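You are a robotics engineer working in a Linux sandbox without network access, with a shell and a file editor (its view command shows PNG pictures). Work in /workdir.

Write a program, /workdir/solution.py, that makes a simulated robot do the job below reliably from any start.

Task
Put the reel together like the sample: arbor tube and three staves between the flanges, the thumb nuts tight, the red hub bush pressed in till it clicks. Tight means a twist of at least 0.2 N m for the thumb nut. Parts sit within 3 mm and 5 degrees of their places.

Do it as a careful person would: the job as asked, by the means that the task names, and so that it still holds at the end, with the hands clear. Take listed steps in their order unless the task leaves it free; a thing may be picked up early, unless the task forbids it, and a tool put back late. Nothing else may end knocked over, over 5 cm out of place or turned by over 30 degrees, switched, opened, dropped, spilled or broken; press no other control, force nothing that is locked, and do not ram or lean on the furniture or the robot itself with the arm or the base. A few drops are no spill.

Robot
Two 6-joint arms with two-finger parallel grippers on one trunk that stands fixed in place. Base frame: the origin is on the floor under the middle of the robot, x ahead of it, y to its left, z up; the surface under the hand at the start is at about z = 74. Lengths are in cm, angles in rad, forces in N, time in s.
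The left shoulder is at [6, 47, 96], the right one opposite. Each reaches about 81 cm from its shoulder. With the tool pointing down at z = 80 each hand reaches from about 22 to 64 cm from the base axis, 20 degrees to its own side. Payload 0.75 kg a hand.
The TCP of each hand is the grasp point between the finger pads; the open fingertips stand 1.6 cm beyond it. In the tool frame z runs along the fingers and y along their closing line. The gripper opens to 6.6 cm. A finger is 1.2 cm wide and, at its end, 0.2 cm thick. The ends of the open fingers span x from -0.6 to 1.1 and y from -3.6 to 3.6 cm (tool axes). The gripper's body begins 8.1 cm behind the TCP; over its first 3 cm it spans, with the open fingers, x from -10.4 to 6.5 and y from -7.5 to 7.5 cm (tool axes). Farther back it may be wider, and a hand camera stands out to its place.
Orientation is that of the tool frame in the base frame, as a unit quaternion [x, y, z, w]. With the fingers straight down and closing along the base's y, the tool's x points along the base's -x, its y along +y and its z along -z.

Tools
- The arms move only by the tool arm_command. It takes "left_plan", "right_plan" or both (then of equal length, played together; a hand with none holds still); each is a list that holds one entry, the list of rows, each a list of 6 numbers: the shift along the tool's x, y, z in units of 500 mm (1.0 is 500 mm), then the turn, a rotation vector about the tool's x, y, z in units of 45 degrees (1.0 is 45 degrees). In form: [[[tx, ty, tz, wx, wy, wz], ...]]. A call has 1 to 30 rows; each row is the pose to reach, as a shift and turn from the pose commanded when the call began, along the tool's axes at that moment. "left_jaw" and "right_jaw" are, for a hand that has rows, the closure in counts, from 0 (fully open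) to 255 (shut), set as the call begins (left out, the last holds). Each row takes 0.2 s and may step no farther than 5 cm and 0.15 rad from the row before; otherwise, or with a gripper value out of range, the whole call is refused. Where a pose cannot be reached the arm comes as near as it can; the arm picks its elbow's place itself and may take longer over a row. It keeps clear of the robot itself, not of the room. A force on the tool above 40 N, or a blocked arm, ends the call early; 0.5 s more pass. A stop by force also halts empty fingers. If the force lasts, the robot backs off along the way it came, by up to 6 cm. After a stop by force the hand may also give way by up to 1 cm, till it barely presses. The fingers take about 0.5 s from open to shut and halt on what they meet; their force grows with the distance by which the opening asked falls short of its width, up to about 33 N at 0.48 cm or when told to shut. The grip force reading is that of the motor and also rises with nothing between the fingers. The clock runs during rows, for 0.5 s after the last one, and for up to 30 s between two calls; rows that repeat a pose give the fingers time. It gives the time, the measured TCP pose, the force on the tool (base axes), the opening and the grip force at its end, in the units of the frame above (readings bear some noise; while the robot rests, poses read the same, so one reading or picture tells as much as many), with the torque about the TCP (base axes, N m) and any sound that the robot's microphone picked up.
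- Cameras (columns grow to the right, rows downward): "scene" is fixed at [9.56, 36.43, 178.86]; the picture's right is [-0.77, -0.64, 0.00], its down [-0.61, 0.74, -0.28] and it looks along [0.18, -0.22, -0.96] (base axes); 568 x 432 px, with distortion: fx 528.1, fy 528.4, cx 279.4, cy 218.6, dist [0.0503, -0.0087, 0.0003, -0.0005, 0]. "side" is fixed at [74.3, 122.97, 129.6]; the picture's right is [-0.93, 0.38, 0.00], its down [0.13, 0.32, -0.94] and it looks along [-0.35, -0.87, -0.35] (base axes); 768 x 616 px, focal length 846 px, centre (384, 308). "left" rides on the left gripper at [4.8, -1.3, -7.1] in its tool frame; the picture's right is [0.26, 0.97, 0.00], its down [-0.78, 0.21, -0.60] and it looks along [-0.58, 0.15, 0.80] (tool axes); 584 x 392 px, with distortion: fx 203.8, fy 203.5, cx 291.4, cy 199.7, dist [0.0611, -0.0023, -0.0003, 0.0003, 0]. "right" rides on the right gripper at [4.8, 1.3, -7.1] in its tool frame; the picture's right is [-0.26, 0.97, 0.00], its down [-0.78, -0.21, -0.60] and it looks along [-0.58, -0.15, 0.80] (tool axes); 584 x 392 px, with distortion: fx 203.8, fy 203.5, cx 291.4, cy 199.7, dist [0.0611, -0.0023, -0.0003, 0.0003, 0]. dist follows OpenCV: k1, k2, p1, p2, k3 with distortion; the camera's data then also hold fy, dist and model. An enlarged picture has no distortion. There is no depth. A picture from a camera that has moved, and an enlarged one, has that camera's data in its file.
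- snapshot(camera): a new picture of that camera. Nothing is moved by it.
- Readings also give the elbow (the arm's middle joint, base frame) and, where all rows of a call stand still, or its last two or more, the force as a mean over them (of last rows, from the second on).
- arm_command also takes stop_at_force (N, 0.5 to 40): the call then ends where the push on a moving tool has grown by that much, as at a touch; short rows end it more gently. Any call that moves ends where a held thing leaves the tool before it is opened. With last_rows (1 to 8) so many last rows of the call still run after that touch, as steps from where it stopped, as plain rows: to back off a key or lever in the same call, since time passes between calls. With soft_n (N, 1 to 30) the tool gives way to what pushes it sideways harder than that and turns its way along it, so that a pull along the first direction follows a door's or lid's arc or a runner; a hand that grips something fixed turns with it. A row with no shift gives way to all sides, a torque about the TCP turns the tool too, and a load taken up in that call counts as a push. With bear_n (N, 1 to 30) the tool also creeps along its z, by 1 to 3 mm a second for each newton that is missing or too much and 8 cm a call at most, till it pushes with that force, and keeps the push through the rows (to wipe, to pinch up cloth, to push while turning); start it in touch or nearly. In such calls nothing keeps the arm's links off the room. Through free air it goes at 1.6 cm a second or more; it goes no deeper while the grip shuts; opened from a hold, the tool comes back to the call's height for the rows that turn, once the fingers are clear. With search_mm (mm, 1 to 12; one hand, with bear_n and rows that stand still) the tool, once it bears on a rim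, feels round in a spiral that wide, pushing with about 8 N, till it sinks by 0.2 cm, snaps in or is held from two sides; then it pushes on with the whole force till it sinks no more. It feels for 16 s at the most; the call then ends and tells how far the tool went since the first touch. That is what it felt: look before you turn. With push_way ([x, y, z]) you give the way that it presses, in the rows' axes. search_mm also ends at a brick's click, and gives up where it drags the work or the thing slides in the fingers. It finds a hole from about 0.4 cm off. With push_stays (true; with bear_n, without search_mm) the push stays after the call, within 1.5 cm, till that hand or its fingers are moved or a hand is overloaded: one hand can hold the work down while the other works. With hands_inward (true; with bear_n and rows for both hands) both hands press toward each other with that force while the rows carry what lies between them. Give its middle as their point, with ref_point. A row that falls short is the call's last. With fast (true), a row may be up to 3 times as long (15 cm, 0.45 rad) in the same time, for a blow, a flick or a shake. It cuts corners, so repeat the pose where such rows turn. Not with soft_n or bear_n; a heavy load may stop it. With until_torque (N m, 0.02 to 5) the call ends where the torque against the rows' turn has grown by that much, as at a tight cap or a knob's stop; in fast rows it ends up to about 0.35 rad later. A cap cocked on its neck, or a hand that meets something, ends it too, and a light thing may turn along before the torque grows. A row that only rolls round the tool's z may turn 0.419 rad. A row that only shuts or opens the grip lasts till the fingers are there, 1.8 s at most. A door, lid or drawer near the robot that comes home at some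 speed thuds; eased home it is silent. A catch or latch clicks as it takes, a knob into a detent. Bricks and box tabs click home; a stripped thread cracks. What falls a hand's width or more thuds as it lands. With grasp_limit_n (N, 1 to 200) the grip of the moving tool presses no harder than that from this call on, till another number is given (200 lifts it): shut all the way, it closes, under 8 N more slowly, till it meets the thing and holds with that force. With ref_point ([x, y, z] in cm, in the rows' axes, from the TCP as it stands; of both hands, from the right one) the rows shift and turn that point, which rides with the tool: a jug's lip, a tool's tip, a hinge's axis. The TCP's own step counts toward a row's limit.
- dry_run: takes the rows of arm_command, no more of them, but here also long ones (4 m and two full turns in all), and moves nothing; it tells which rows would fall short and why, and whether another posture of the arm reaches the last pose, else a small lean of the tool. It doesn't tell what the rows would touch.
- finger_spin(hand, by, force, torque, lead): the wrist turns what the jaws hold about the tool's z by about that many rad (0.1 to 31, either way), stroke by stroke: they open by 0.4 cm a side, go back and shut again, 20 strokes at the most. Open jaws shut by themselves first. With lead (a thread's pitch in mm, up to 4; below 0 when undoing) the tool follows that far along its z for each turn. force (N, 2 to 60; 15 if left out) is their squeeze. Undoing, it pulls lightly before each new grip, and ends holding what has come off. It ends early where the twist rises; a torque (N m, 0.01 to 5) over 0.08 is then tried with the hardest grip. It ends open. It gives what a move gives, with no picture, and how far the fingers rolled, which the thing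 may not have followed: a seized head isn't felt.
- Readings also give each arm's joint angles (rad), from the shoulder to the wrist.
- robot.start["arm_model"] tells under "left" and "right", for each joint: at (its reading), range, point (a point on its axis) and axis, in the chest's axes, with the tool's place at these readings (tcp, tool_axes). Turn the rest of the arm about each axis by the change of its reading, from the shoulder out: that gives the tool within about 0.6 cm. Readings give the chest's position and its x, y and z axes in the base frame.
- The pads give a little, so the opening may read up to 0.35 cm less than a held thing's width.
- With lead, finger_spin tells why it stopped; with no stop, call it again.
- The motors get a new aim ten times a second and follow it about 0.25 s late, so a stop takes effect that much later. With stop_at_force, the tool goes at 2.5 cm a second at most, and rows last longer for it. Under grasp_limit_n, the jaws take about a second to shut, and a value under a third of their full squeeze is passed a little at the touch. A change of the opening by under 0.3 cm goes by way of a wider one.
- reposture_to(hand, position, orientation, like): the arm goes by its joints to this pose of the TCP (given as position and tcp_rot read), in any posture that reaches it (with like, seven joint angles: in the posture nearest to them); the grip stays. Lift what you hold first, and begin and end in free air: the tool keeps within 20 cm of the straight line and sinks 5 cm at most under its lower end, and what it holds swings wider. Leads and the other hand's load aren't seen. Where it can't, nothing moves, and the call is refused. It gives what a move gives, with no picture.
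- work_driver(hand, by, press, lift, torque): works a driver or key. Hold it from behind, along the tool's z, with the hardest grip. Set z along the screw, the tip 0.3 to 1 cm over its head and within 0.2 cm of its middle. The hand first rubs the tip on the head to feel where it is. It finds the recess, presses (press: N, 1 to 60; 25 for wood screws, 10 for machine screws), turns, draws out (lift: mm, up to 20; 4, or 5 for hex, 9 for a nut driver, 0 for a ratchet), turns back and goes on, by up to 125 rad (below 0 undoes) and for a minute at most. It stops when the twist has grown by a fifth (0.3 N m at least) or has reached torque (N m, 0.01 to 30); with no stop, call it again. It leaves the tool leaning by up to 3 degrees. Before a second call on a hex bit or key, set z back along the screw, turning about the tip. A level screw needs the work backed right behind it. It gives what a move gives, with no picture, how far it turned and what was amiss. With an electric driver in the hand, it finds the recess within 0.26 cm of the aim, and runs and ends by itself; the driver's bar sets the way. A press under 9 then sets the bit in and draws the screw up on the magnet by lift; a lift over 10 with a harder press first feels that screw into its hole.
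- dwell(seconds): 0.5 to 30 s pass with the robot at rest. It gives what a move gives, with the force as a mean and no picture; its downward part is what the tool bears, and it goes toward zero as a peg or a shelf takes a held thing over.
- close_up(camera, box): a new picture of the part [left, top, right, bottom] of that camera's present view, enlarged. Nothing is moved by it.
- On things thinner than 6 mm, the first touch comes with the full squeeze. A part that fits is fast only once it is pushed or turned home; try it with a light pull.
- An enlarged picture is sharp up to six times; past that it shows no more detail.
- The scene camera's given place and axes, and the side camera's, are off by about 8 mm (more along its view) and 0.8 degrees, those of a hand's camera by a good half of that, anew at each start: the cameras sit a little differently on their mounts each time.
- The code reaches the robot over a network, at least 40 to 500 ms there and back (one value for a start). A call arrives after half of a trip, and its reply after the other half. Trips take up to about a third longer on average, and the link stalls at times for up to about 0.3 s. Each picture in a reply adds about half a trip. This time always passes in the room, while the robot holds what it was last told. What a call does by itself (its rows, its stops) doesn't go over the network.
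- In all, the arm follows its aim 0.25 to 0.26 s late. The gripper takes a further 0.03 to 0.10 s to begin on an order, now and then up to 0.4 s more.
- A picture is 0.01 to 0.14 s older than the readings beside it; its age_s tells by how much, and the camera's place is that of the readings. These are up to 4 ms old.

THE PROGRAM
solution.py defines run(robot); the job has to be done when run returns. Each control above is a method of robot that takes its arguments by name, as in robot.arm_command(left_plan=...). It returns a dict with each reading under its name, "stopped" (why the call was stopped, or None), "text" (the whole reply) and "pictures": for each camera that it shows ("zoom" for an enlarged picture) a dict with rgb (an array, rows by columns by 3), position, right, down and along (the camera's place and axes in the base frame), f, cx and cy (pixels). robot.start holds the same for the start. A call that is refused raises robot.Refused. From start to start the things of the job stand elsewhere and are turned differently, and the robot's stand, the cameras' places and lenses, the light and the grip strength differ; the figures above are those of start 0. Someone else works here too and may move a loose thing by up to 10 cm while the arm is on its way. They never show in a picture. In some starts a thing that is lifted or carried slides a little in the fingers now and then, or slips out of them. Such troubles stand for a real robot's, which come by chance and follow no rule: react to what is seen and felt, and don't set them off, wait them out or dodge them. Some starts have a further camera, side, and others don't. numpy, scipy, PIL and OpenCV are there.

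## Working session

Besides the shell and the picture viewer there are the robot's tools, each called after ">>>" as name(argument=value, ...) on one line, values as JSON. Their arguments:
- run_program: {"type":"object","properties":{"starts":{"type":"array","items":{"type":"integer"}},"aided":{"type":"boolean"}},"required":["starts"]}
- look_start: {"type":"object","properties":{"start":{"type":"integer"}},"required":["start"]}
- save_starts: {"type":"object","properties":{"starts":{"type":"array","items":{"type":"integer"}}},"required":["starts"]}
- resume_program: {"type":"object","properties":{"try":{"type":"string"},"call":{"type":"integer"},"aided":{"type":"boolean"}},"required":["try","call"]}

Start 0 reads:
time_s: 0.0
left_position: [34.84, 23.22, 108.81]
left_tcp_rot: [0.002, 1.0, 0.006, -0.009]
left_wrist_force: [0.5, -0.1, 0.6]
left_wrist_torque: [-0.01, 0.01, 0.01]
left_grip_width: 6.6
left_grip_force: 0.0
left_joint angles: [0.689, 0.068, 0.0, 1.395, 0.002, 1.702, 0.686]
left_elbow: [12.39, 41.87, 125.51]
right_position: [34.85, -4.53, 97.77]
right_tcp_rot: [-0.004, 1.0, -0.009, -0.007]
right_wrist_force: [-0.7, 0.3, 1.1]
right_wrist_torque: [-0.02, -0.02, -0.02]
right_grip_width: 6.57
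right_grip_force: 0.1
right_joint angles: [0.974, 0.597, 0.0, 0.963, 0.002, 1.604, 0.967]
right_elbow: [18.29, -29.2, 117.53]
chest position: [0.01, -0.0, 96.0]
chest axes: [[1.0, 0.0, 0.0], [0.0, 1.0, 0.0], [0.0, 0.0, 1.0]]
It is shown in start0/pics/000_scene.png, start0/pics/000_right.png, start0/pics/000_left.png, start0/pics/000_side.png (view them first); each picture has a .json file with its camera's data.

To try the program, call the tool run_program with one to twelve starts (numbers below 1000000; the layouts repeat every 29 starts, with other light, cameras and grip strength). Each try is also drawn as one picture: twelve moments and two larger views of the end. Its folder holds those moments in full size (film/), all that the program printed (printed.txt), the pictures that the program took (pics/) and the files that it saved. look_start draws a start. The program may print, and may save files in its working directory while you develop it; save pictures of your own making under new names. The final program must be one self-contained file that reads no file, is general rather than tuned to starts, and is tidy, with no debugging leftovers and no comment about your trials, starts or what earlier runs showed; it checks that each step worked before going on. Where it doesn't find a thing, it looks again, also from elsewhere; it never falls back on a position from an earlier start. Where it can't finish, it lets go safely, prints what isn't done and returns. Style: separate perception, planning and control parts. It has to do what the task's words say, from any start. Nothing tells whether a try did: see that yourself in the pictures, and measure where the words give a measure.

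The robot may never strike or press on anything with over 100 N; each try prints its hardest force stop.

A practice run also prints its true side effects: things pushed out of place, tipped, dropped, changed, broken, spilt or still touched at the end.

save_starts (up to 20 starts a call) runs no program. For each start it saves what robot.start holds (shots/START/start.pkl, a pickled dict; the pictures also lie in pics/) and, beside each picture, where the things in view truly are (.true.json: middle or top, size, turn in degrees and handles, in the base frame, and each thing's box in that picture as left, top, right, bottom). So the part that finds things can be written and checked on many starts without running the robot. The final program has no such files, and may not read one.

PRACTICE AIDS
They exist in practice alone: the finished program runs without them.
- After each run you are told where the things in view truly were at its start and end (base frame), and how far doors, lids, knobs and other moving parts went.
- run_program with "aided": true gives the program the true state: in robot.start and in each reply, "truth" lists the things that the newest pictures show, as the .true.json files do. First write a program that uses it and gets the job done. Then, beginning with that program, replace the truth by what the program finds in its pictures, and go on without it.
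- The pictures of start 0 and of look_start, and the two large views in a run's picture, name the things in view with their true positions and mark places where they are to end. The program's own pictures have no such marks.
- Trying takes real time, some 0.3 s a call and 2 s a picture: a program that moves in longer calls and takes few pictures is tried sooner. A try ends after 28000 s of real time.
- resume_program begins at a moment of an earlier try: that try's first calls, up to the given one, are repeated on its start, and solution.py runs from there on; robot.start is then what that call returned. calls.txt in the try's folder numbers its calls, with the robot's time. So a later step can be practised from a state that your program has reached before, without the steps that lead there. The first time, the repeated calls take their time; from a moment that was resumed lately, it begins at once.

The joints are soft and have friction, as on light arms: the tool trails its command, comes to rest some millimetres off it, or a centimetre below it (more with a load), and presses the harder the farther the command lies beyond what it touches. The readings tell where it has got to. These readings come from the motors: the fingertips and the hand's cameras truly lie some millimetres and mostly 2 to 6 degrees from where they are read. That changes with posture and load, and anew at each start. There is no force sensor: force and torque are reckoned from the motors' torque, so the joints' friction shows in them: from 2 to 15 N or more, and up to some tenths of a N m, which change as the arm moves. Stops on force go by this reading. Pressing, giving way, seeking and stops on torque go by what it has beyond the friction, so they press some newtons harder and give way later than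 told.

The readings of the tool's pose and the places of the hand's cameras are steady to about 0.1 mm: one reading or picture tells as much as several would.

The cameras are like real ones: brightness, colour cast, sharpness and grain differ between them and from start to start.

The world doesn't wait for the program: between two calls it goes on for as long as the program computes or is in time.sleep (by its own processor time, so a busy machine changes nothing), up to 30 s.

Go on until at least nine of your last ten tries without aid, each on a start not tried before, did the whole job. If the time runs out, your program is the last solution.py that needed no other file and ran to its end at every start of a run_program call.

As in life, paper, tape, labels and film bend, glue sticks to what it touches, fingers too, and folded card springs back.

```bash
cd /workdir; ls -laR . | head -50; cat start0/pics/*.json; nproc; free -g; python3 -c "import cv2, numpy, scipy; print(cv2.__version__, numpy.__version__, scipy.__version__)"; python3 --version; pip list 2>/dev/null
```

```text
.:
total 16
drwxr-xr-x  4 agent agent 4096 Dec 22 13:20 .
drwxr-xr-x 22 root  root  4096 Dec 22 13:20 ..
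drwxr-xr-x  2 agent agent 4096 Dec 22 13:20 pics
drwxr-xr-x  3 agent agent 4096 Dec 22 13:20 start0

./pics:
total 8
drwxr-xr-x 2 agent agent 4096 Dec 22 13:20 .
drwxr-xr-x 4 agent agent 4096 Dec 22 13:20 ..

./start0:
total 12
drwxr-xr-x 3 agent agent 4096 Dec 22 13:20 .
drwxr-xr-x 4 agent agent 4096 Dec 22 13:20 ..
drwxr-xr-x 2 agent agent 4096 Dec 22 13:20 pics

./start0/pics:
total 1516
drwxr-xr-x 2 agent agent   4096 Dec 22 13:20 .
drwxr-xr-x 3 agent agent   4096 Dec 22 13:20 ..
-rw-r--r-- 1 agent agent    274 Jan  1  1970 000_left.json
-rw-r--r-- 1 agent agent 285544 Jan  1  1970 000_left.png
-rw-r--r-- 1 agent agent    274 Jan  1  1970 000_right.json
-rw-r--r-- 1 agent agent 283384 Jan  1  1970 000_right.png
-rw-r--r-- 1 agent agent    270 Jan  1  1970 000_scene.json
-rw-r--r-- 1 agent agent 326382 Jan  1  1970 000_scene.png
-rw-r--r-- 1 agent agent    195 Jan  1  1970 000_side.json
-rw-r--r-- 1 agent agent 623669 Jan  1  1970 000_side.png
{"position": [30.08, 21.79, 116.03], "right": [-0.2534, 0.9672, 0.0161], "down": [0.7852, 0.196, 0.5873], "along": [0.5649, 0.1615, -0.8092], "f": 203.8, "cx": 291.4, "cy": 199.7, "fy": 203.5, "dist": [0.0611, -0.0023, -0.0003, 0.0003, 0], "model": "radial", "age_s": 0.045}{"position": [30.1, -3.08, 104.91], "right": [0.2494, 0.9682, -0.0207], "down": [0.7843, -0.1895, 0.5908], "along": [0.568, -0.1636, -0.8066], "f": 203.8, "cx": 291.4, "cy": 199.7, "fy": 203.5, "dist": [0.0611, -0.0023, -0.0003, 0.0003, 0], "model": "radial", "age_s": 0.05}{"position": [9.56, 36.43, 178.86], "right": [-0.7724, -0.6351, 0.0], "down": [-0.609, 0.7407, -0.2835], "along": [0.18, -0.219, -0.959], "f": 528.1, "cx": 279.4, "cy": 218.6, "fy": 528.4, "dist": [0.0503, -0.0087, 0.0003, -0.0005, 0], "model": "radial", "age_s": 0.043}{"position": [74.3, 122.97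, 129.6], "right": [-0.9259, 0.3777, 0.0], "down": [0.1312, 0.3215, -0.9378], "along": [-0.3542, -0.8683, -0.3473], "f": 846.2, "cx": 384.0, "cy": 308.0, "age_s": 0.036}2
               total        used        free      shared  buff/cache   available
Mem:               3           0           3           0           0           3
Swap:              0           0           0
4.12.0 2.3.5 1.16.1
Python 3.13.15
```

View /workdir/start0/pics/000_scene.png

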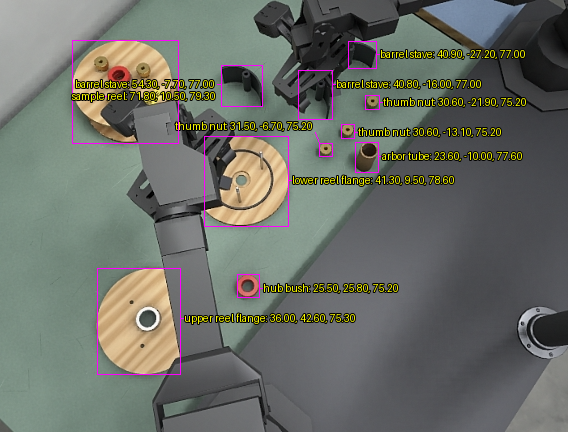

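View /workdir/start0/pics/000_right.png

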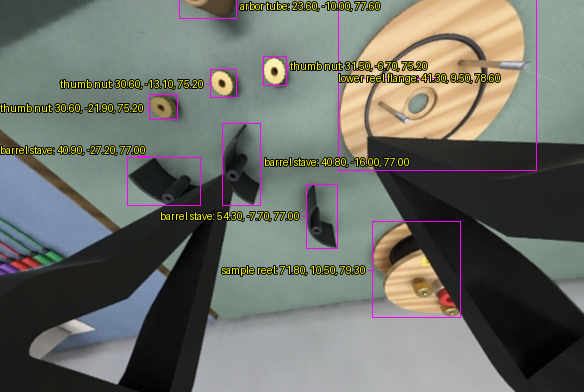

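View /workdir/start0/pics/000_left.png

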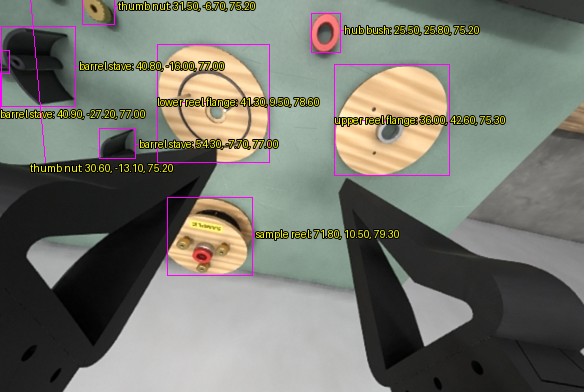

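View /workdir/start0/pics/000_side.png

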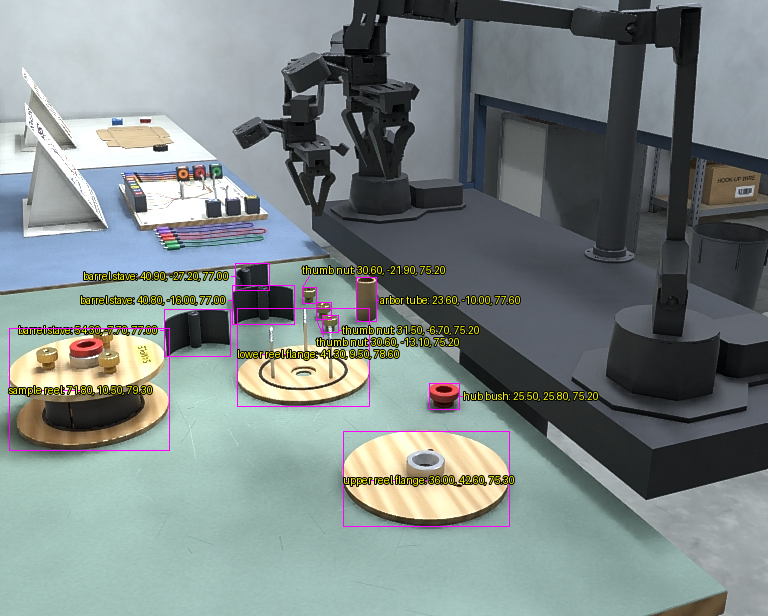

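>>> save_starts(starts=[0,1,2,3,4,5,6,7,8,9,10,11,12,13,14,15,16,17,18,19])

```text
shots/0: start.pkl, pics/000_scene.true.json, pics/000_right.true.json, pics/000_left.true.json, pics/000_side.true.json
shots/1: start.pkl, pics/000_scene.true.json, pics/000_right.true.json, pics/000_left.true.json, pics/000_side.true.json
shots/2: start.pkl, pics/000_scene.true.json, pics/000_right.true.json, pics/000_left.true.json, pics/000_side.true.json
shots/3: start.pkl, pics/000_scene.true.json, pics/000_right.true.json, pics/000_left.true.json, pics/000_side.true.json
shots/4: start.pkl, pics/000_scene.true.json, pics/000_right.true.json, pics/000_left.true.json, pics/000_side.true.json
shots/5: start.pkl, pics/000_scene.true.json, pics/000_right.true.json, pics/000_left.true.json, pics/000_side.true.json
shots/6: start.pkl, pics/000_scene.true.json, pics/000_right.true.json, pics/000_left.true.json, pics/000_side.true.json
shots/7: start.pkl, pics/000_scene.true.json, pics/000_right.true.json, pics/000_left.true.json, pics/000_side.true.json
shots/8: start.pkl, pics/000_scene.true.json, pics/000_right.true.json, pics/000_left.true.json, pics/000_side.true.json
shots/9: start.pkl, pics/000_scene.true.json, pics/000_right.true.json, pics/000_left.true.json, pics/000_side.true.json
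shots/10: start.pkl, pics/000_scene.true.json, pics/000_right.true.json, pics/000_left.true.json, pics/000_side.true.json
shots/11: start.pkl, pics/000_scene.true.json, pics/000_right.true.json, pics/000_left.true.json, pics/000_side.true.json
shots/12: start.pkl, pics/000_scene.true.json, pics/000_right.true.json, pics/000_left.true.json, pics/000_side.true.json
shots/13: start.pkl, pics/000_scene.true.json, pics/000_right.true.json, pics/000_left.true.json, pics/000_side.true.json
shots/14: start.pkl, pics/000_scene.true.json, pics/000_right.true.json, pics/000_left.true.json, pics/000_side.true.json
shots/15: start.pkl, pics/000_scene.true.json, pics/000_right.true.json, pics/000_left.true.json, pics/000_side.true.json
shots/16: start.pkl, pics/000_scene.true.json, pics/000_right.true.json, pics/000_left.true.json, pics/000_side.true.json
shots/17: start.pkl, pics/000_scene.true.json, pics/000_right.true.json, pics/000_left.true.json, pics/000_side.true.json
shots/18: start.pkl, pics/000_scene.true.json, pics/000_right.true.json, pics/000_left.true.json, pics/000_side.true.json
shots/19: start.pkl, pics/000_scene.true.json, pics/000_right.true.json, pics/000_left.true.json, pics/000_side.true.json
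```

>>> save_starts(starts=[20,21,22,23,24,25,26,27,28])

```text
shots/20: start.pkl, pics/000_scene.true.json, pics/000_right.true.json, pics/000_left.true.json, pics/000_side.true.json
shots/21: start.pkl, pics/000_scene.true.json, pics/000_right.true.json, pics/000_left.true.json, pics/000_side.true.json
shots/22: start.pkl, pics/000_scene.true.json, pics/000_right.true.json, pics/000_left.true.json, pics/000_side.true.json
shots/23: start.pkl, pics/000_scene.true.json, pics/000_right.true.json, pics/000_left.true.json, pics/000_side.true.json
shots/24: start.pkl, pics/000_scene.true.json, pics/000_right.true.json, pics/000_left.true.json, pics/000_side.true.json
shots/25: start.pkl, pics/000_scene.true.json, pics/000_right.true.json, pics/000_left.true.json, pics/000_side.true.json
shots/26: start.pkl, pics/000_scene.true.json, pics/000_right.true.json, pics/000_left.true.json, pics/000_side.true.json
shots/27: start.pkl, pics/000_scene.true.json, pics/000_right.true.json, pics/000_left.true.json, pics/000_side.true.json
shots/28: start.pkl, pics/000_scene.true.json, pics/000_right.true.json, pics/000_left.true.json, pics/000_side.true.json
```

```bash
cd /workdir; ls -la shots/0 shots/0/pics; cat shots/0/pics/000_scene.true.json; echo; python3 -c "
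import pickle
d=pickle.load(open('shots/0/start.pkl','rb'))
for k,v in d.items():
    if k=='pictures':
        for c,p in v.items():
            print(c,{a:(b.shape if hasattr(b,'shape') and a=='rgb' else b) for a,b in p.items()})
    else: print(k,repr(v))
"
```

```text
shots/0:
total 3464
drwxr-xr-x  3 agent agent    4096 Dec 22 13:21 .
drwxr-xr-x 31 agent agent    4096 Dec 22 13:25 ..
drwxr-xr-x  2 agent agent    4096 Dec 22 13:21 pics
-rw-r--r--  1 agent agent 3534359 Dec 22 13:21 start.pkl

shots/0/pics:
total 1536
drwxr-xr-x 2 agent agent   4096 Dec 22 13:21 .
drwxr-xr-x 3 agent agent   4096 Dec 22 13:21 ..
-rw-r--r-- 1 agent agent    274 Jan  1  1970 000_left.json
-rw-r--r-- 1 agent agent 283470 Jan  1  1970 000_left.png
-rw-r--r-- 1 agent agent   1753 Jan  1  1970 000_left.true.json
-rw-r--r-- 1 agent agent    274 Jan  1  1970 000_right.json
-rw-r--r-- 1 agent agent 280401 Jan  1  1970 000_right.png
-rw-r--r-- 1 agent agent   1765 Jan  1  1970 000_right.true.json
-rw-r--r-- 1 agent agent    270 Jan  1  1970 000_scene.json
-rw-r--r-- 1 agent agent 319898 Jan  1  1970 000_scene.png
-rw-r--r-- 1 agent agent   1822 Jan  1  1970 000_scene.true.json
-rw-r--r-- 1 agent agent    195 Jan  1  1970 000_side.json
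-rw-r--r-- 1 agent agent 635431 Jan  1  1970 000_side.png
-rw-r--r-- 1 agent agent   1828 Jan  1  1970 000_side.true.json
{"time_s": 0.0, "things": [{"name": "lower reel flange", "centre": [41.3, 9.5, 78.6], "size": [20.0, 20.0, 9.2], "yaw": -82.0, "tilt": 0, "foot_top_z": [74.0, 83.2], "box": [204, 136, 288, 226]}, {"name": "arbor tube", "centre": [23.6, -10.0, 77.6], "size": [3.6, 3.6, 7.3], "yaw": -43.0, "tilt": 0, "foot_top_z": [74.0, 81.3], "box": [355, 142, 378, 172]}, {"name": "upper reel flange", "centre": [36.0, 42.6, 75.3], "size": [19.3, 19.3, 2.5], "yaw": -92.0, "tilt": 0, "foot_top_z": [74.0, 76.5], "box": [97, 268, 180, 374]}, {"name": "barrel stave", "centre": [54.3, -7.7, 77.0], "size": [3.2, 10.6, 6.0], "yaw": -85.0, "tilt": 0, "foot_top_z": [74.0, 80.0], "box": [221, 65, 262, 106]}, {"name": "barrel stave", "centre": [40.8, -16.0, 77.0], "size": [3.2, 10.6, 6.0], "yaw": -103.0, "tilt": 0, "foot_top_z": [74.0, 80.0], "box": [298, 70, 332, 119]}, {"name": "barrel stave", "centre": [40.9, -27.2, 77.0], "size": [3.2, 10.6, 6.0], "yaw": -45.0, "tilt": 0, "foot_top_z": [74.0, 80.0], "box": [348, 41, 376, 68]}, {"name": "hub bush", "centre": [25.5, 25.8, 75.2], "size": [4.3, 4.3, 2.4], "yaw": -106.0, "tilt": 0, "foot_top_z": [74.0, 76.4], "box": [237, 274, 259, 297]}, {"name": "thumb nut", "centre": [31.5, -6.7, 75.2], "size": [2.6, 2.6, 2.5], "yaw": -93.0, "tilt": 0, "foot_top_z": [74.0, 76.5], "box": [319, 143, 332, 156]}, {"name": "thumb nut", "centre": [30.6, -13.1, 75.2], "size": [2.6, 2.6, 2.5], "yaw": 64.0, "tilt": 0, "foot_top_z": [74.0, 76.5], "box": [341, 124, 354, 138]}, {"name": "thumb nut", "centre": [30.6, -21.9, 75.2], "size": [2.6, 2.6, 2.5], "yaw": -120.0, "tilt": 0, "foot_top_z": [74.0, 76.5], "box": [365, 95, 379, 109]}, {"name": "sample reel",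 "centre": [71.8, 10.5, 79.3], "size": [20.0, 20.0, 10.5], "yaw": -90.0, "tilt": 0, "foot_top_z": [74.0, 84.5], "box": [72, 40, 178, 143]}]}
stopped None
text 'time_s: 0.0\nleft_position: [34.84, 23.22, 108.81]\nleft_tcp_rot: [0.002, 1.0, 0.006, -0.009]\nleft_wrist_force: [0.5, -0.1, 0.6]\nleft_wrist_torque: [-0.01, 0.01, 0.01]\nleft_grip_width: 6.6\nleft_grip_force: 0.0\nleft_joint angles: [0.689, 0.068, 0.0, 1.395, 0.002, 1.702, 0.686]\nleft_elbow: [12.39, 41.87, 125.51]\nright_position: [34.85, -4.53, 97.77]\nright_tcp_rot: [-0.004, 1.0, -0.009, -0.007]\nright_wrist_force: [-0.7, 0.3, 1.1]\nright_wrist_torque: [-0.02, -0.02, -0.02]\nright_grip_width: 6.57\nright_grip_force: 0.1\nright_joint angles: [0.974, 0.597, 0.0, 0.963, 0.002, 1.604, 0.967]\nright_elbow: [18.29, -29.2, 117.53]\nchest position: [0.01, -0.0, 96.0]\nchest axes: [[1.0, 0.0, 0.0], [0.0, 1.0, 0.0], [0.0, 0.0, 1.0]]'
time_s 0.0
left_position [34.84, 23.22, 108.81]
left_tcp_rot [0.002, 1.0, 0.006, -0.009]
left_wrist_force [0.5, -0.1, 0.6]
left_wrist_torque [-0.01, 0.01, 0.01]
left_grip_width 6.6
left_grip_force 0.0
left_joint angles [0.689, 0.068, 0.0, 1.395, 0.002, 1.702, 0.686]
left_elbow [12.39, 41.87, 125.51]
right_position [34.85, -4.53, 97.77]
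right_tcp_rot [-0.004, 1.0, -0.009, -0.007]
right_wrist_force [-0.7, 0.3, 1.1]
right_wrist_torque [-0.02, -0.02, -0.02]
right_grip_width 6.57
right_grip_force 0.1
right_joint angles [0.974, 0.597, 0.0, 0.963, 0.002, 1.604, 0.967]
right_elbow [18.29, -29.2, 117.53]
chest position [0.01, -0.0, 96.0]
chest axes [[1.0, 0.0, 0.0], [0.0, 1.0, 0.0], [0.0, 0.0, 1.0]]
scene {'position': array([  9.56,  36.43, 178.86]), 'right': array([-0.7724, -0.6351,  0.    ]), 'down': array([-0.609 ,  0.7407, -0.2835]), 'along': array([ 0.18 , -0.219, -0.959]), 'f': 528.1, 'cx': 279.4, 'cy': 218.6, 'fy': 528.4, 'dist': array([ 0.0503, -0.0087,  0.0003, -0.0005,  0.    ]), 'model': 'radial', 'age_s': 0.043, 'rgb': (432, 568, 3)}
right {'position': array([ 30.1 ,  -3.08, 104.91]), 'right': array([ 0.2494,  0.9682, -0.0207]), 'down': array([ 0.7843, -0.1895,  0.5908]), 'along': array([ 0.568 , -0.1636, -0.8066]), 'f': 203.8, 'cx': 291.4, 'cy': 199.7, 'fy': 203.5, 'dist': array([ 0.0611, -0.0023, -0.0003,  0.0003,  0.    ]), 'model': 'radial', 'age_s': 0.05, 'rgb': (392, 584, 3)}
left {'position': array([ 30.08,  21.79, 116.03]), 'right': array([-0.2534,  0.9672,  0.0161]), 'down': array([0.7852, 0.196 , 0.5873]), 'along': array([ 0.5649,  0.1615, -0.8092]), 'f': 203.8, 'cx': 291.4, 'cy': 199.7, 'fy': 203.5, 'dist': array([ 0.0611, -0.0023, -0.0003,  0.0003,  0.    ]), 'model': 'radial', 'age_s': 0.045, 'rgb': (392, 584, 3)}
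side {'position': array([ 74.3 , 122.97, 129.6 ]), 'right': array([-0.9259,  0.3777,  0.    ]), 'down': array([ 0.1312,  0.3215, -0.9378]), 'along': array([-0.3542, -0.8683, -0.3473]), 'f': 846.2, 'cx': 384.0, 'cy': 308.0, 'age_s': 0.036, 'rgb': (616, 768, 3)}
arm_model {'left': {'at': [0.68923, 0.06807, 0.0, 1.39399, 0.0014, 1.701, 0.68557], 'range': [[-3.05433, 3.05433], [-1.81514, 1.22173], [0.0, 0.0], [0.03491, 3.10669], [-3.05433, 3.05433], [-1.8326, 2.19911], [-3.05433, 3.05433]], 'point': [[6.0, 47.0, -4.8], [6.0, 47.0, 0.0], [6.0, 47.0, 0.0], [12.16, 41.92, 29.53], [27.5, 29.28, 31.7], [35.18, 22.96, 32.78], [34.99, 23.09, 22.31]], 'axis': [[0.0, 0.0, -1.0], [0.6359, 0.7718, 0.0], [0.0, 0.0, 0.0], [0.6359, 0.7718, 0.0], [-0.7672, 0.6322, -0.1085], [0.636, 0.7717, -0.0013], [0.0174, -0.0126, 0.9998]], 'slides': [False, False, False, False, False, False, False], 'tcp': [34.84, 23.21, 12.81], 'tool_axes': [[-0.9999, 0.0029, 0.0166], [0.0031, 0.9999, 0.0125], [-0.0166, 0.0126, -0.9998]]}, 'right': {'at': [0.97354, 0.5976, 0.0, 0.9636, 0.00175, 1.60343, 0.96639], 'range': [[-3.05433, 3.05433], [-1.81514, 1.22173], [0.0, 0.0], [0.03491, 3.10669], [-3.05433, 3.05433], [-1.8326, 2.19911], [-3.05433, 3.05433]], 'point': [[6.0, -47.0, -4.81], [6.0, -47.0, 0.0], [6.0, -47.0, 0.0], [18.26, -28.97, 21.45], [29.51, -12.44, 21.64], [35.13, -4.17, 21.74], [34.98, -4.36, 11.27]], 'axis': [[0.0, 0.0, 1.0], [-0.8269, 0.5624, 0.0], [0.0, 0.0, 0.0], [-0.8269, 0.5624, 0.0], [0.5624, 0.8268, 0.0096], [-0.8269, 0.5624, 0.0017], [-0.0143, -0.0181, -0.9997]], 'slides': [False, False, False, False, False, False, False], 'tcp': [34.85, -4.53, 1.77], 'tool_axes': [[-0.9999, -0.0062, 0.0136], [-0.0064, 0.9998, -0.018], [-0.0135, -0.0181, -0.9997]]}}
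```

>>> look_start(start=1)

```text
time_s: 0.0
left_position: [26.23, 12.37, 107.15]
left_tcp_rot: [0.002, 1.0, 0.009, -0.006]
left_wrist_force: [-0.7, 0.0, -0.5]
left_wrist_torque: [0.02, -0.04, 0.03]
left_grip_width: 6.61
left_grip_force: 0.1
left_joint angles: [1.04, 0.161, 0.0, 1.33, 0.002, 1.676, 1.038]
left_elbow: [11.36, 37.91, 124.81]
right_position: [28.19, -5.87, 104.6]
right_tcp_rot: [-0.003, 1.0, -0.009, -0.004]
right_wrist_force: [-0.2, 0.7, -1.5]
right_wrist_torque: [0.0, 0.02, 0.02]
right_grip_width: 6.61
right_grip_force: 0.0
right_joint angles: [1.077, 0.407, 0.0, 1.052, 0.0, 1.703, 1.068]
right_elbow: [14.25, -31.85, 121.03]
chest position: [-0.01, 0.0, 96.01]
chest axes: [[1.0, -0.0002, 0.0], [0.0002, 1.0, 0.0], [0.0, 0.0, 1.0]]
pictures: runs/003_start1/pics/000_scene.png, runs/003_start1/pics/000_right.png, runs/003_start1/pics/000_left.png, runs/003_start1/pics/000_side.png
```

```bash
cd /workdir; cat > truthlist.py <<'E'
import json,glob,pickle
for s in range(29):
    th={}
    for f in glob.glob(f'shots/{s}/pics/*.true.json'):
        for t in json.load(open(f))['things']:
            th[(t['name'],tuple(t['centre']))]=t
    d=pickle.load(open(f'shots/{s}/start.pkl','rb'))
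    print('START',s,d['left_position'],d['right_position'],d['chest position'],{c:(p['rgb'].shape[:2],round(p['f']),p['position'].round().tolist()) for c,p in d['pictures'].items()})
    for k in sorted(th):
        t=th[k]; print('   ',t['name'],t['centre'],t['size'],t['yaw'],t['tilt'],t['foot_top_z'],{a:b for a,b in t.items() if a not in('name','centre','size','yaw','tilt','foot_top_z','box')})
E
python3 truthlist.py > truth.txt; head -75 truth.txt; grep START truth.txt
```

```text
START 0 [34.84, 23.22, 108.81] [34.85, -4.53, 97.77] [0.01, -0.0, 96.0] {'scene': ((432, 568), 528, [10.0, 36.0, 179.0]), 'right': ((392, 584), 204, [30.0, -3.0, 105.0]), 'left': ((392, 584), 204, [30.0, 22.0, 116.0]), 'side': ((616, 768), 846, [74.0, 123.0, 130.0])}
    arbor tube [23.6, -10.0, 77.6] [3.6, 3.6, 7.3] -43.0 0 [74.0, 81.3] {}
    barrel stave [40.8, -16.0, 77.0] [3.2, 10.6, 6.0] -103.0 0 [74.0, 80.0] {}
    barrel stave [40.9, -27.2, 77.0] [3.2, 10.6, 6.0] -45.0 0 [74.0, 80.0] {}
    barrel stave [54.3, -7.7, 77.0] [3.2, 10.6, 6.0] -85.0 0 [74.0, 80.0] {}
    hub bush [25.5, 25.8, 75.2] [4.3, 4.3, 2.4] -106.0 0 [74.0, 76.4] {}
    lower reel flange [41.3, 9.5, 78.6] [20.0, 20.0, 9.2] -82.0 0 [74.0, 83.2] {}
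    sample reel [71.8, 10.5, 79.3] [20.0, 20.0, 10.5] -90.0 0 [74.0, 84.5] {}
    thumb nut [30.6, -21.9, 75.2] [2.6, 2.6, 2.5] -120.0 0 [74.0, 76.5] {}
    thumb nut [30.6, -13.1, 75.2] [2.6, 2.6, 2.5] 64.0 0 [74.0, 76.5] {}
    thumb nut [31.5, -6.7, 75.2] [2.6, 2.6, 2.5] -93.0 0 [74.0, 76.5] {}
    upper reel flange [36.0, 42.6, 75.3] [19.3, 19.3, 2.5] -92.0 0 [74.0, 76.5] {}
START 1 [26.23, 12.37, 107.15] [28.19, -5.87, 104.6] [-0.01, 0.0, 96.01] {'scene': ((432, 568), 456, [56.0, 4.0, 188.0]), 'right': ((392, 584), 204, [23.0, -5.0, 112.0]), 'left': ((392, 584), 204, [22.0, 11.0, 114.0]), 'side': ((616, 768), 846, [78.0, 86.0, 130.0])}
    arbor tube [32.7, -6.4, 77.6] [3.6, 3.6, 7.3] -22.0 0 [74.0, 81.3] {}
    barrel stave [52.5, -9.6, 77.0] [3.2, 10.6, 6.0] -160.0 0 [74.0, 80.0] {}
    barrel stave [58.4, -21.1, 77.0] [3.2, 10.6, 6.0] -74.0 0 [74.0, 80.0] {}
    barrel stave [63.0, -31.0, 77.0] [3.2, 10.6, 6.0] -84.0 0 [74.0, 80.0] {}
    hub bush [35.2, 14.9, 75.2] [4.3, 4.3, 2.4] -124.0 0 [74.0, 76.4] {}
    lower reel flange [51.9, 11.0, 78.6] [20.0, 20.0, 9.2] -96.0 0 [74.0, 83.2] {}
    thumb nut [34.8, -25.9, 75.2] [2.6, 2.6, 2.5] -84.0 0 [74.0, 76.5] {}
    thumb nut [40.5, -20.4, 75.2] [2.6, 2.6, 2.5] -96.0 0 [74.0, 76.5] {}
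    thumb nut [43.8, -15.4, 75.2] [2.6, 2.6, 2.5] -96.0 0 [74.0, 76.5] {}
    upper reel flange [48.6, 36.2, 75.3] [19.3, 19.3, 2.5] -99.0 0 [74.0, 76.5] {}
START 2 [31.01, 17.1, 105.6] [33.64, -10.39, 97.88] [0.0, 0.0, 96.01] {'scene': ((432, 568), 409, [59.0, -20.0, 177.0]), 'right': ((392, 584), 204, [29.0, -9.0, 105.0]), 'left': ((392, 584), 204, [26.0, 16.0, 113.0]), 'side': ((616, 768), 743, [10.0, -78.0, 120.0])}
    arbor tube [33.5, -12.7, 77.6] [3.6, 3.6, 7.3] -127.0 0 [74.0, 81.3] {}
    barrel stave [47.3, -32.2, 77.0] [3.2, 10.6, 6.0] -70.0 0 [74.0, 80.0] {}
    barrel stave [53.3, -12.5, 77.0] [3.2, 10.6, 6.0] -106.0 0 [74.0, 80.0] {}
    barrel stave [59.2, -21.5, 77.0] [3.2, 10.6, 6.0] -86.0 0 [74.0, 80.0] {}
    hub bush [28.7, 17.3, 75.2] [4.3, 4.3, 2.4] -70.0 0 [74.0, 76.4] {}
    lower reel flange [48.3, 4.8, 78.6] [20.0, 20.0, 9.2] -88.0 0 [74.0, 83.2] {}
    thumb nut [28.5, -30.9, 75.2] [2.6, 2.6, 2.5] -69.0 0 [74.0, 76.5] {}
    thumb nut [38.3, -24.0, 75.2] [2.6, 2.6, 2.5] -80.0 0 [74.0, 76.5] {}
    thumb nut [39.4, -16.9, 75.2] [2.6, 2.6, 2.5] -21.0 0 [74.0, 76.5] {}
    upper reel flange [46.6, 32.6, 75.3] [19.3, 19.3, 2.5] -79.0 0 [74.0, 76.5] {}
START 3 [27.58, 8.9, 105.99] [27.1, -9.96, 106.93] [-0.01, -0.01, 96.0] {'scene': ((432, 568), 398, [52.0, -30.0, 177.0]), 'right': ((392, 584), 204, [22.0, -9.0, 114.0]), 'left': ((392, 584), 204, [23.0, 8.0, 113.0]), 'side': ((616, 768), 728, [82.0, 75.0, 125.0])}
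    arbor tube [45.8, -16.2, 77.6] [3.6, 3.6, 7.3] -71.0 0 [74.0, 81.3] {}
    barrel stave [46.4, -32.2, 77.0] [3.2, 10.6, 6.0] -95.0 0 [74.0, 80.0] {}
    barrel stave [50.9, -24.5, 77.0] [3.2, 10.6, 6.0] -116.0 0 [74.0, 80.0] {}
    barrel stave [66.8, -18.3, 77.0] [3.2, 10.6, 6.0] -92.0 0 [74.0, 80.0] {}
    hub bush [37.0, 8.9, 75.2] [4.3, 4.3, 2.4] -90.0 0 [74.0, 76.4] {}
    lower reel flange [53.5, 1.4, 78.6] [20.0, 20.0, 9.2] -104.0 0 [74.0, 83.2] {}
    thumb nut [36.2, -9.9, 75.2] [2.6, 2.6, 2.5] 173.0 0 [74.0, 76.5] {}
    thumb nut [38.6, -37.7, 75.2] [2.6, 2.6, 2.5] -139.0 0 [74.0, 76.5] {}
    thumb nut [39.2, -26.9, 75.2] [2.6, 2.6, 2.5] -32.0 0 [74.0, 76.5] {}
    upper reel flange [49.5, 32.7, 75.3] [19.3, 19.3, 2.5] -83.0 0 [74.0, 76.5] {}
START 4 [36.66, 32.0, 101.69] [37.51, -64.8, 101.48] [-0.01, -0.0, 96.0] {'scene': ((432, 568), 580, [61.0, 1.0, 195.0]), 'right': ((392, 584), 204, [33.0, -64.0, 109.0]), 'left': ((392, 584), 204, [32.0, 31.0, 109.0]), 'side': ((616, 768), 821, [-3.0, -97.0, 128.0])}
    arbor tube [34.4, -4.0, 77.6] [3.6, 3.6, 7.3] -120.0 0 [74.0, 81.3] {}
    barrel stave [47.6, -4.1, 77.0] [3.2, 10.6, 6.0] -91.0 0 [74.0, 80.0] {}
    barrel stave [52.1, -13.8, 77.0] [3.2, 10.6, 6.0] -97.0 0 [74.0, 80.0] {}
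    barrel stave [58.8, -4.6, 77.0] [3.2, 10.6, 6.0] 24.0 0 [74.0, 80.0] {}
    hub bush [36.8, 19.7, 75.2] [4.3, 4.3, 2.4] -85.0 0 [74.0, 76.4] {}
    lower reel flange [51.6, 13.4, 78.6] [20.0, 20.0, 9.2] -90.0 0 [74.0, 83.2] {}
    thumb nut [34.7, -14.0, 75.2] [2.6, 2.6, 2.5] 80.0 0 [74.0, 76.5] {}
    thumb nut [40.7, -10.9, 75.2] [2.6, 2.6, 2.5] -78.0 0 [74.0, 76.5] {}
    thumb nut [48.3, -31.5, 75.2] [2.6, 2.6, 2.5] -59.0 0 [74.0, 76.5] {}
    upper reel flange [55.7, 36.9, 75.3] [19.3, 19.3, 2.5] -78.0 0 [74.0, 76.5] {}
START 5 [32.1, 14.95, 104.54] [37.67, -17.69, 100.54] [-0.02, 0.01, 95.99] {'scene': ((432, 568), 384, [61.0, -17.0, 181.0]), 'right': ((392, 584), 204, [33.0, -16.0, 108.0]), 'left': ((392, 584), 204, [27.0, 14.0, 112.0]), 'side': ((616, 768), 719, [91.0, -74.0, 119.0])}
    arbor tube [53.8, -19.6, 77.6] [3.6, 3.6, 7.3] 179.0 0 [74.0, 81.3] {}
    barrel stave [53.7, -27.0, 77.0] [3.2, 10.6, 6.0] -82.0 0 [74.0, 80.0] {}
    barrel stave [65.4, -16.5, 77.0] [3.2, 10.6, 6.0] 35.0 0 [74.0, 80.0] {}
    barrel stave [67.0, -31.9, 77.0] [3.2, 10.6, 6.0] -114.0 0 [74.0, 80.0] {}
    hub bush [42.8, 18.3, 75.2] [4.3, 4.3, 2.4] -91.0 0 [74.0, 76.4] {}
    lower reel flange [53.8, 2.6, 78.6] [20.0, 20.0, 9.2] -92.0 0 [74.0, 83.2] {}
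    thumb nut [35.9, -23.3, 75.2] [2.6, 2.6, 2.5] 68.0 0 [74.0, 76.5] {}
    thumb nut [42.1, -23.1, 75.2] [2.6, 2.6, 2.5] -94.0 0 [74.0, 76.5] {}
    thumb nut [55.1, -40.1, 75.2] [2.6, 2.6, 2.5] 1.0 0 [74.0, 76.5] {}
    upper reel flange [60.2, 26.7, 75.3] [19.3, 19.3, 2.5] -78.0 0 [74.0, 76.5] {}
START 6 [34.35, 8.4, 104.12] [41.39, -27.16, 101.28] [0.01, -0.02, 95.99] {'scene': ((432, 568), 580, [53.0, 48.0, 212.0]), 'right': ((392, 584), 204, [37.0, -26.0, 108.0]), 'left': ((392, 584), 204, [30.0, 7.0, 111.0]), 'side': ((616, 768), 741, [47.0, -84.0, 125.0])}
    arbor tube [40.1, -22.9, 77.6] [3.6, 3.6, 7.3] -80.0 0 [74.0, 81.3] {}
    barrel stave [54.8, -25.6, 77.0] [3.2, 10.6, 6.0] -86.0 0 [74.0, 80.0] {}
    barrel stave [57.9, -33.2, 77.0] [3.2, 10.6, 6.0] -105.0 0 [74.0, 80.0] {}
    barrel stave [62.9, -19.5, 77.0] [3.2, 10.6, 6.0] -100.0 0 [74.0, 80.0] {}
    hub bush [31.2, 12.2, 75.2] [4.3, 4.3, 2.4] -104.0 0 [74.0, 76.4] {}
    lower reel flange [51.2, -1.5, 78.6] [20.0, 20.0, 9.2] -77.0 0 [74.0, 83.2] {}
    thumb nut [31.9, -35.7, 75.2] [2.6, 2.6, 2.5] -124.0 0 [74.0, 76.5] {}
START 0 [34.84, 23.22, 108.81] [34.85, -4.53, 97.77] [0.01, -0.0, 96.0] {'scene': ((432, 568), 528, [10.0, 36.0, 179.0]), 'right': ((392, 584), 204, [30.0, -3.0, 105.0]), 'left': ((392, 584), 204, [30.0, 22.0, 116.0]), 'side': ((616, 768), 846, [74.0, 123.0, 130.0])}
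START 1 [26.23, 12.37, 107.15] [28.19, -5.87, 104.6] [-0.01, 0.0, 96.01] {'scene': ((432, 568), 456, [56.0, 4.0, 188.0]), 'right': ((392, 584), 204, [23.0, -5.0, 112.0]), 'left': ((392, 584), 204, [22.0, 11.0, 114.0]), 'side': ((616, 768), 846, [78.0, 86.0, 130.0])}
START 2 [31.01, 17.1, 105.6] [33.64, -10.39, 97.88] [0.0, 0.0, 96.01] {'scene': ((432, 568), 409, [59.0, -20.0, 177.0]), 'right': ((392, 584), 204, [29.0, -9.0, 105.0]), 'left': ((392, 584), 204, [26.0, 16.0, 113.0]), 'side': ((616, 768), 743, [10.0, -78.0, 120.0])}
START 3 [27.58, 8.9, 105.99] [27.1, -9.96, 106.93] [-0.01, -0.01, 96.0] {'scene': ((432, 568), 398, [52.0, -30.0, 177.0]), 'right': ((392, 584), 204, [22.0, -9.0, 114.0]), 'left': ((392, 584), 204, [23.0, 8.0, 113.0]), 'side': ((616, 768), 728, [82.0, 75.0, 125.0])}
START 4 [36.66, 32.0, 101.69] [37.51, -64.8, 101.48] [-0.01, -0.0, 96.0] {'scene': ((432, 568), 580, [61.0, 1.0, 195.0]), 'right': ((392, 584), 204, [33.0, -64.0, 109.0]), 'left': ((392, 584), 204, [32.0, 31.0, 109.0]), 'side': ((616, 768), 821, [-3.0, -97.0, 128.0])}
START 5 [32.1, 14.95, 104.54] [37.67, -17.69, 100.54] [-0.02, 0.01, 95.99] {'scene': ((432, 568), 384, [61.0, -17.0, 181.0]), 'right': ((392, 584), 204, [33.0, -16.0, 108.0]), 'left': ((392, 584), 204, [27.0, 14.0, 112.0]), 'side': ((616, 768), 719, [91.0, -74.0, 119.0])}
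START 6 [34.35, 8.4, 104.12] [41.39, -27.16, 101.28] [0.01, -0.02, 95.99] {'scene': ((432, 568), 580, [53.0, 48.0, 212.0]), 'right': ((392, 584), 204, [37.0, -26.0, 108.0]), 'left': ((392, 584), 204, [30.0, 7.0, 111.0]), 'side': ((616, 768), 741, [47.0, -84.0, 125.0])}
START 7 [33.87, 10.08, 102.12] [32.07, -14.79, 101.32] [-0.0, -0.02, 95.99] {'scene': ((432, 568), 429, [60.0, -9.0, 181.0]), 'right': ((392, 584), 204, [27.0, -13.0, 108.0]), 'left': ((392, 584), 204, [29.0, 9.0, 109.0]), 'side': ((616, 768), 730, [34.0, -83.0, 125.0])}
START 8 [33.91, 9.93, 103.66] [31.42, -16.26, 108.86] [0.0, -0.0, 96.0] {'scene': ((432, 568), 531, [75.0, 2.0, 181.0]), 'right': ((392, 584), 204, [27.0, -15.0, 116.0]), 'left': ((392, 584), 204, [29.0, 8.0, 111.0]), 'side': ((616, 768), 732, [56.0, -88.0, 126.0])}
START 9 [34.07, 9.09, 97.83] [30.92, -17.18, 106.43] [-0.0, 0.01, 96.0] {'scene': ((432, 568), 483, [70.0, -5.0, 182.0]), 'right': ((392, 584), 204, [26.0, -16.0, 114.0]), 'left': ((392, 584), 204, [29.0, 8.0, 105.0]), 'side': ((616, 768), 722, [31.0, 80.0, 115.0])}
START 10 [33.01, 12.61, 98.04] [26.04, -12.66, 107.86] [-0.01, -0.0, 95.98] {'scene': ((432, 568), 366, [57.0, -26.0, 185.0]), 'right': ((392, 584), 204, [21.0, -11.0, 115.0]), 'left': ((392, 584), 204, [28.0, 11.0, 105.0]), 'side': ((616, 768), 846, [10.0, -126.0, 128.0])}
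START 11 [34.21, 8.46, 100.75] [34.48, -23.59, 105.47] [-0.01, -0.0, 95.99] {'scene': ((432, 568), 580, [-1.0, 1.0, 180.0]), 'right': ((392, 584), 204, [30.0, -22.0, 113.0]), 'left': ((392, 584), 204, [30.0, 7.0, 108.0]), 'side': ((616, 768), 737, [57.0, -81.0, 126.0])}
START 12 [30.93, 17.36, 107.52] [37.16, -18.94, 100.69] [0.02, -0.0, 95.99] {'scene': ((432, 568), 536, [73.0, 13.0, 180.0]), 'right': ((392, 584), 204, [32.0, -18.0, 108.0]), 'left': ((392, 584), 204, [26.0, 16.0, 115.0]), 'side': ((616, 768), 846, [34.0, -121.0, 126.0])}
START 13 [35.05, 4.29, 102.34] [41.05, -33.9, 102.78] [-0.01, 0.0, 95.99] {'scene': ((432, 568), 540, [18.0, -10.0, 182.0]), 'right': ((392, 584), 204, [36.0, -33.0, 110.0]), 'left': ((392, 584), 204, [30.0, 3.0, 110.0]), 'side': ((616, 768), 768, [-4.0, -86.0, 125.0])}
START 14 [34.91, 23.05, 108.04] [37.86, -64.31, 104.46] [0.0, -0.01, 95.99] {'scene': ((432, 568), 467, [55.0, -30.0, 194.0]), 'right': ((392, 584), 204, [33.0, -63.0, 112.0]), 'left': ((392, 584), 204, [30.0, 22.0, 115.0]), 'side': ((616, 768), 846, [12.0, -106.0, 115.0])}
START 15 [36.77, 27.66, 108.12] [34.48, -7.39, 100.56] [0.0, 0.01, 96.02] {'scene': ((432, 568), 397, [41.0, -17.0, 183.0]), 'right': ((392, 584), 204, [30.0, -6.0, 108.0]), 'left': ((392, 584), 204, [32.0, 26.0, 115.0]), 'side': ((616, 768), 738, [67.0, -79.0, 109.0])}
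START 16 [33.12, 12.37, 97.93] [26.55, -11.49, 106.49] [0.01, -0.01, 96.0] {'scene': ((432, 568), 410, [65.0, -16.0, 179.0]), 'right': ((392, 584), 204, [22.0, -10.0, 114.0]), 'left': ((392, 584), 204, [28.0, 11.0, 105.0]), 'side': ((616, 768), 794, [66.0, -85.0, 108.0])}
START 17 [26.78, 11.27, 108.08] [26.01, -12.68, 108.57] [0.01, -0.0, 96.0] {'scene': ((432, 568), 499, [42.0, 9.0, 187.0]), 'right': ((392, 584), 204, [21.0, -11.0, 116.0]), 'left': ((392, 584), 204, [22.0, 10.0, 115.0]), 'side': ((616, 768), 796, [76.0, 77.0, 119.0])}
START 18 [38.29, 16.62, 97.91] [32.69, -13.25, 101.6] [-0.01, 0.01, 96.01] {'scene': ((432, 568), 521, [58.0, 7.0, 184.0]), 'right': ((392, 584), 204, [28.0, -12.0, 109.0]), 'left': ((392, 584), 204, [34.0, 15.0, 105.0]), 'side': ((616, 768), 762, [24.0, -88.0, 112.0])}
START 19 [29.76, 19.3, 110.7] [32.99, -12.5, 98.06] [0.01, -0.0, 96.01] {'scene': ((432, 568), 580, [74.0, 35.0, 211.0]), 'right': ((392, 584), 204, [28.0, -11.0, 105.0]), 'left': ((392, 584), 204, [25.0, 18.0, 118.0]), 'side': ((616, 768), 711, [28.0, -78.0, 115.0])}
START 20 [27.45, 9.2, 105.28] [32.96, -12.48, 97.96] [-0.02, -0.0, 96.0] {'scene': ((432, 568), 580, [64.0, -14.0, 213.0]), 'right': ((392, 584), 204, [28.0, -11.0, 105.0]), 'left': ((392, 584), 204, [23.0, 8.0, 112.0]), 'side': ((616, 768), 846, [-2.0, 110.0, 131.0])}
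START 21 [34.11, 9.36, 102.55] [34.92, -22.92, 101.56] [0.0, 0.01, 96.0] {'scene': ((432, 568), 580, [76.0, -25.0, 214.0]), 'right': ((392, 584), 204, [30.0, -22.0, 109.0]), 'left': ((392, 584), 204, [29.0, 8.0, 110.0]), 'side': ((616, 768), 846, [23.0, -96.0, 114.0])}
START 22 [32.2, 14.68, 106.06] [42.04, -26.02, 101.13] [0.0, -0.01, 96.0] {'scene': ((432, 568), 496, [29.0, 11.0, 183.0]), 'right': ((392, 584), 204, [37.0, -25.0, 108.0]), 'left': ((392, 584), 204, [27.0, 13.0, 113.0]), 'side': ((616, 768), 846, [75.0, -115.0, 129.0])}
START 23 [27.96, 7.44, 106.76] [38.58, -23.87, 103.48] [0.01, 0.02, 96.0] {'scene': ((432, 568), 580, [1.0, -1.0, 209.0]), 'right': ((392, 584), 204, [34.0, -23.0, 111.0]), 'left': ((392, 584), 204, [23.0, 6.0, 114.0]), 'side': ((616, 768), 764, [16.0, -85.0, 122.0])}
START 24 [34.47, 7.6, 97.8] [31.5, -16.03, 105.04] [0.01, 0.0, 95.98] {'scene': ((432, 568), 403, [63.0, -22.0, 175.0]), 'right': ((392, 584), 204, [27.0, -15.0, 112.0]), 'left': ((392, 584), 204, [30.0, 6.0, 105.0]), 'side': ((616, 768), 749, [69.0, 71.0, 128.0])}
START 25 [30.21, 18.53, 108.85] [34.2, -8.43, 97.77] [-0.0, -0.01, 95.99] {'scene': ((432, 568), 525, [58.0, 17.0, 181.0]), 'right': ((392, 584), 204, [29.0, -7.0, 105.0]), 'left': ((392, 584), 204, [25.0, 17.0, 116.0]), 'side': ((616, 768), 846, [73.0, 126.0, 133.0])}
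START 26 [31.01, 17.06, 107.03] [33.33, -11.43, 97.89] [-0.01, 0.01, 95.99] {'scene': ((432, 568), 580, [20.0, 10.0, 216.0]), 'right': ((392, 584), 204, [29.0, -10.0, 105.0]), 'left': ((392, 584), 204, [26.0, 16.0, 114.0]), 'side': ((616, 768), 793, [40.0, 95.0, 115.0])}
START 27 [26.55, 11.76, 107.2] [33.63, -10.53, 103.56] [-0.0, -0.0, 95.99] {'scene': ((432, 568), 388, [54.0, -18.0, 182.0]), 'right': ((392, 584), 204, [29.0, -9.0, 111.0]), 'left': ((392, 584), 204, [22.0, 10.0, 114.0]), 'side': ((616, 768), 688, [55.0, -80.0, 121.0])}
START 28 [33.91, 9.76, 98.03] [26.87, -10.75, 106.08] [0.0, -0.0, 96.0] {'scene': ((432, 568), 580, [76.0, 4.0, 210.0]), 'right': ((392, 584), 204, [22.0, -9.0, 113.0]), 'left': ((392, 584), 204, [29.0, 8.0, 105.0]), 'side': ((616, 768), 741, [70.0, 73.0, 127.0])}
```

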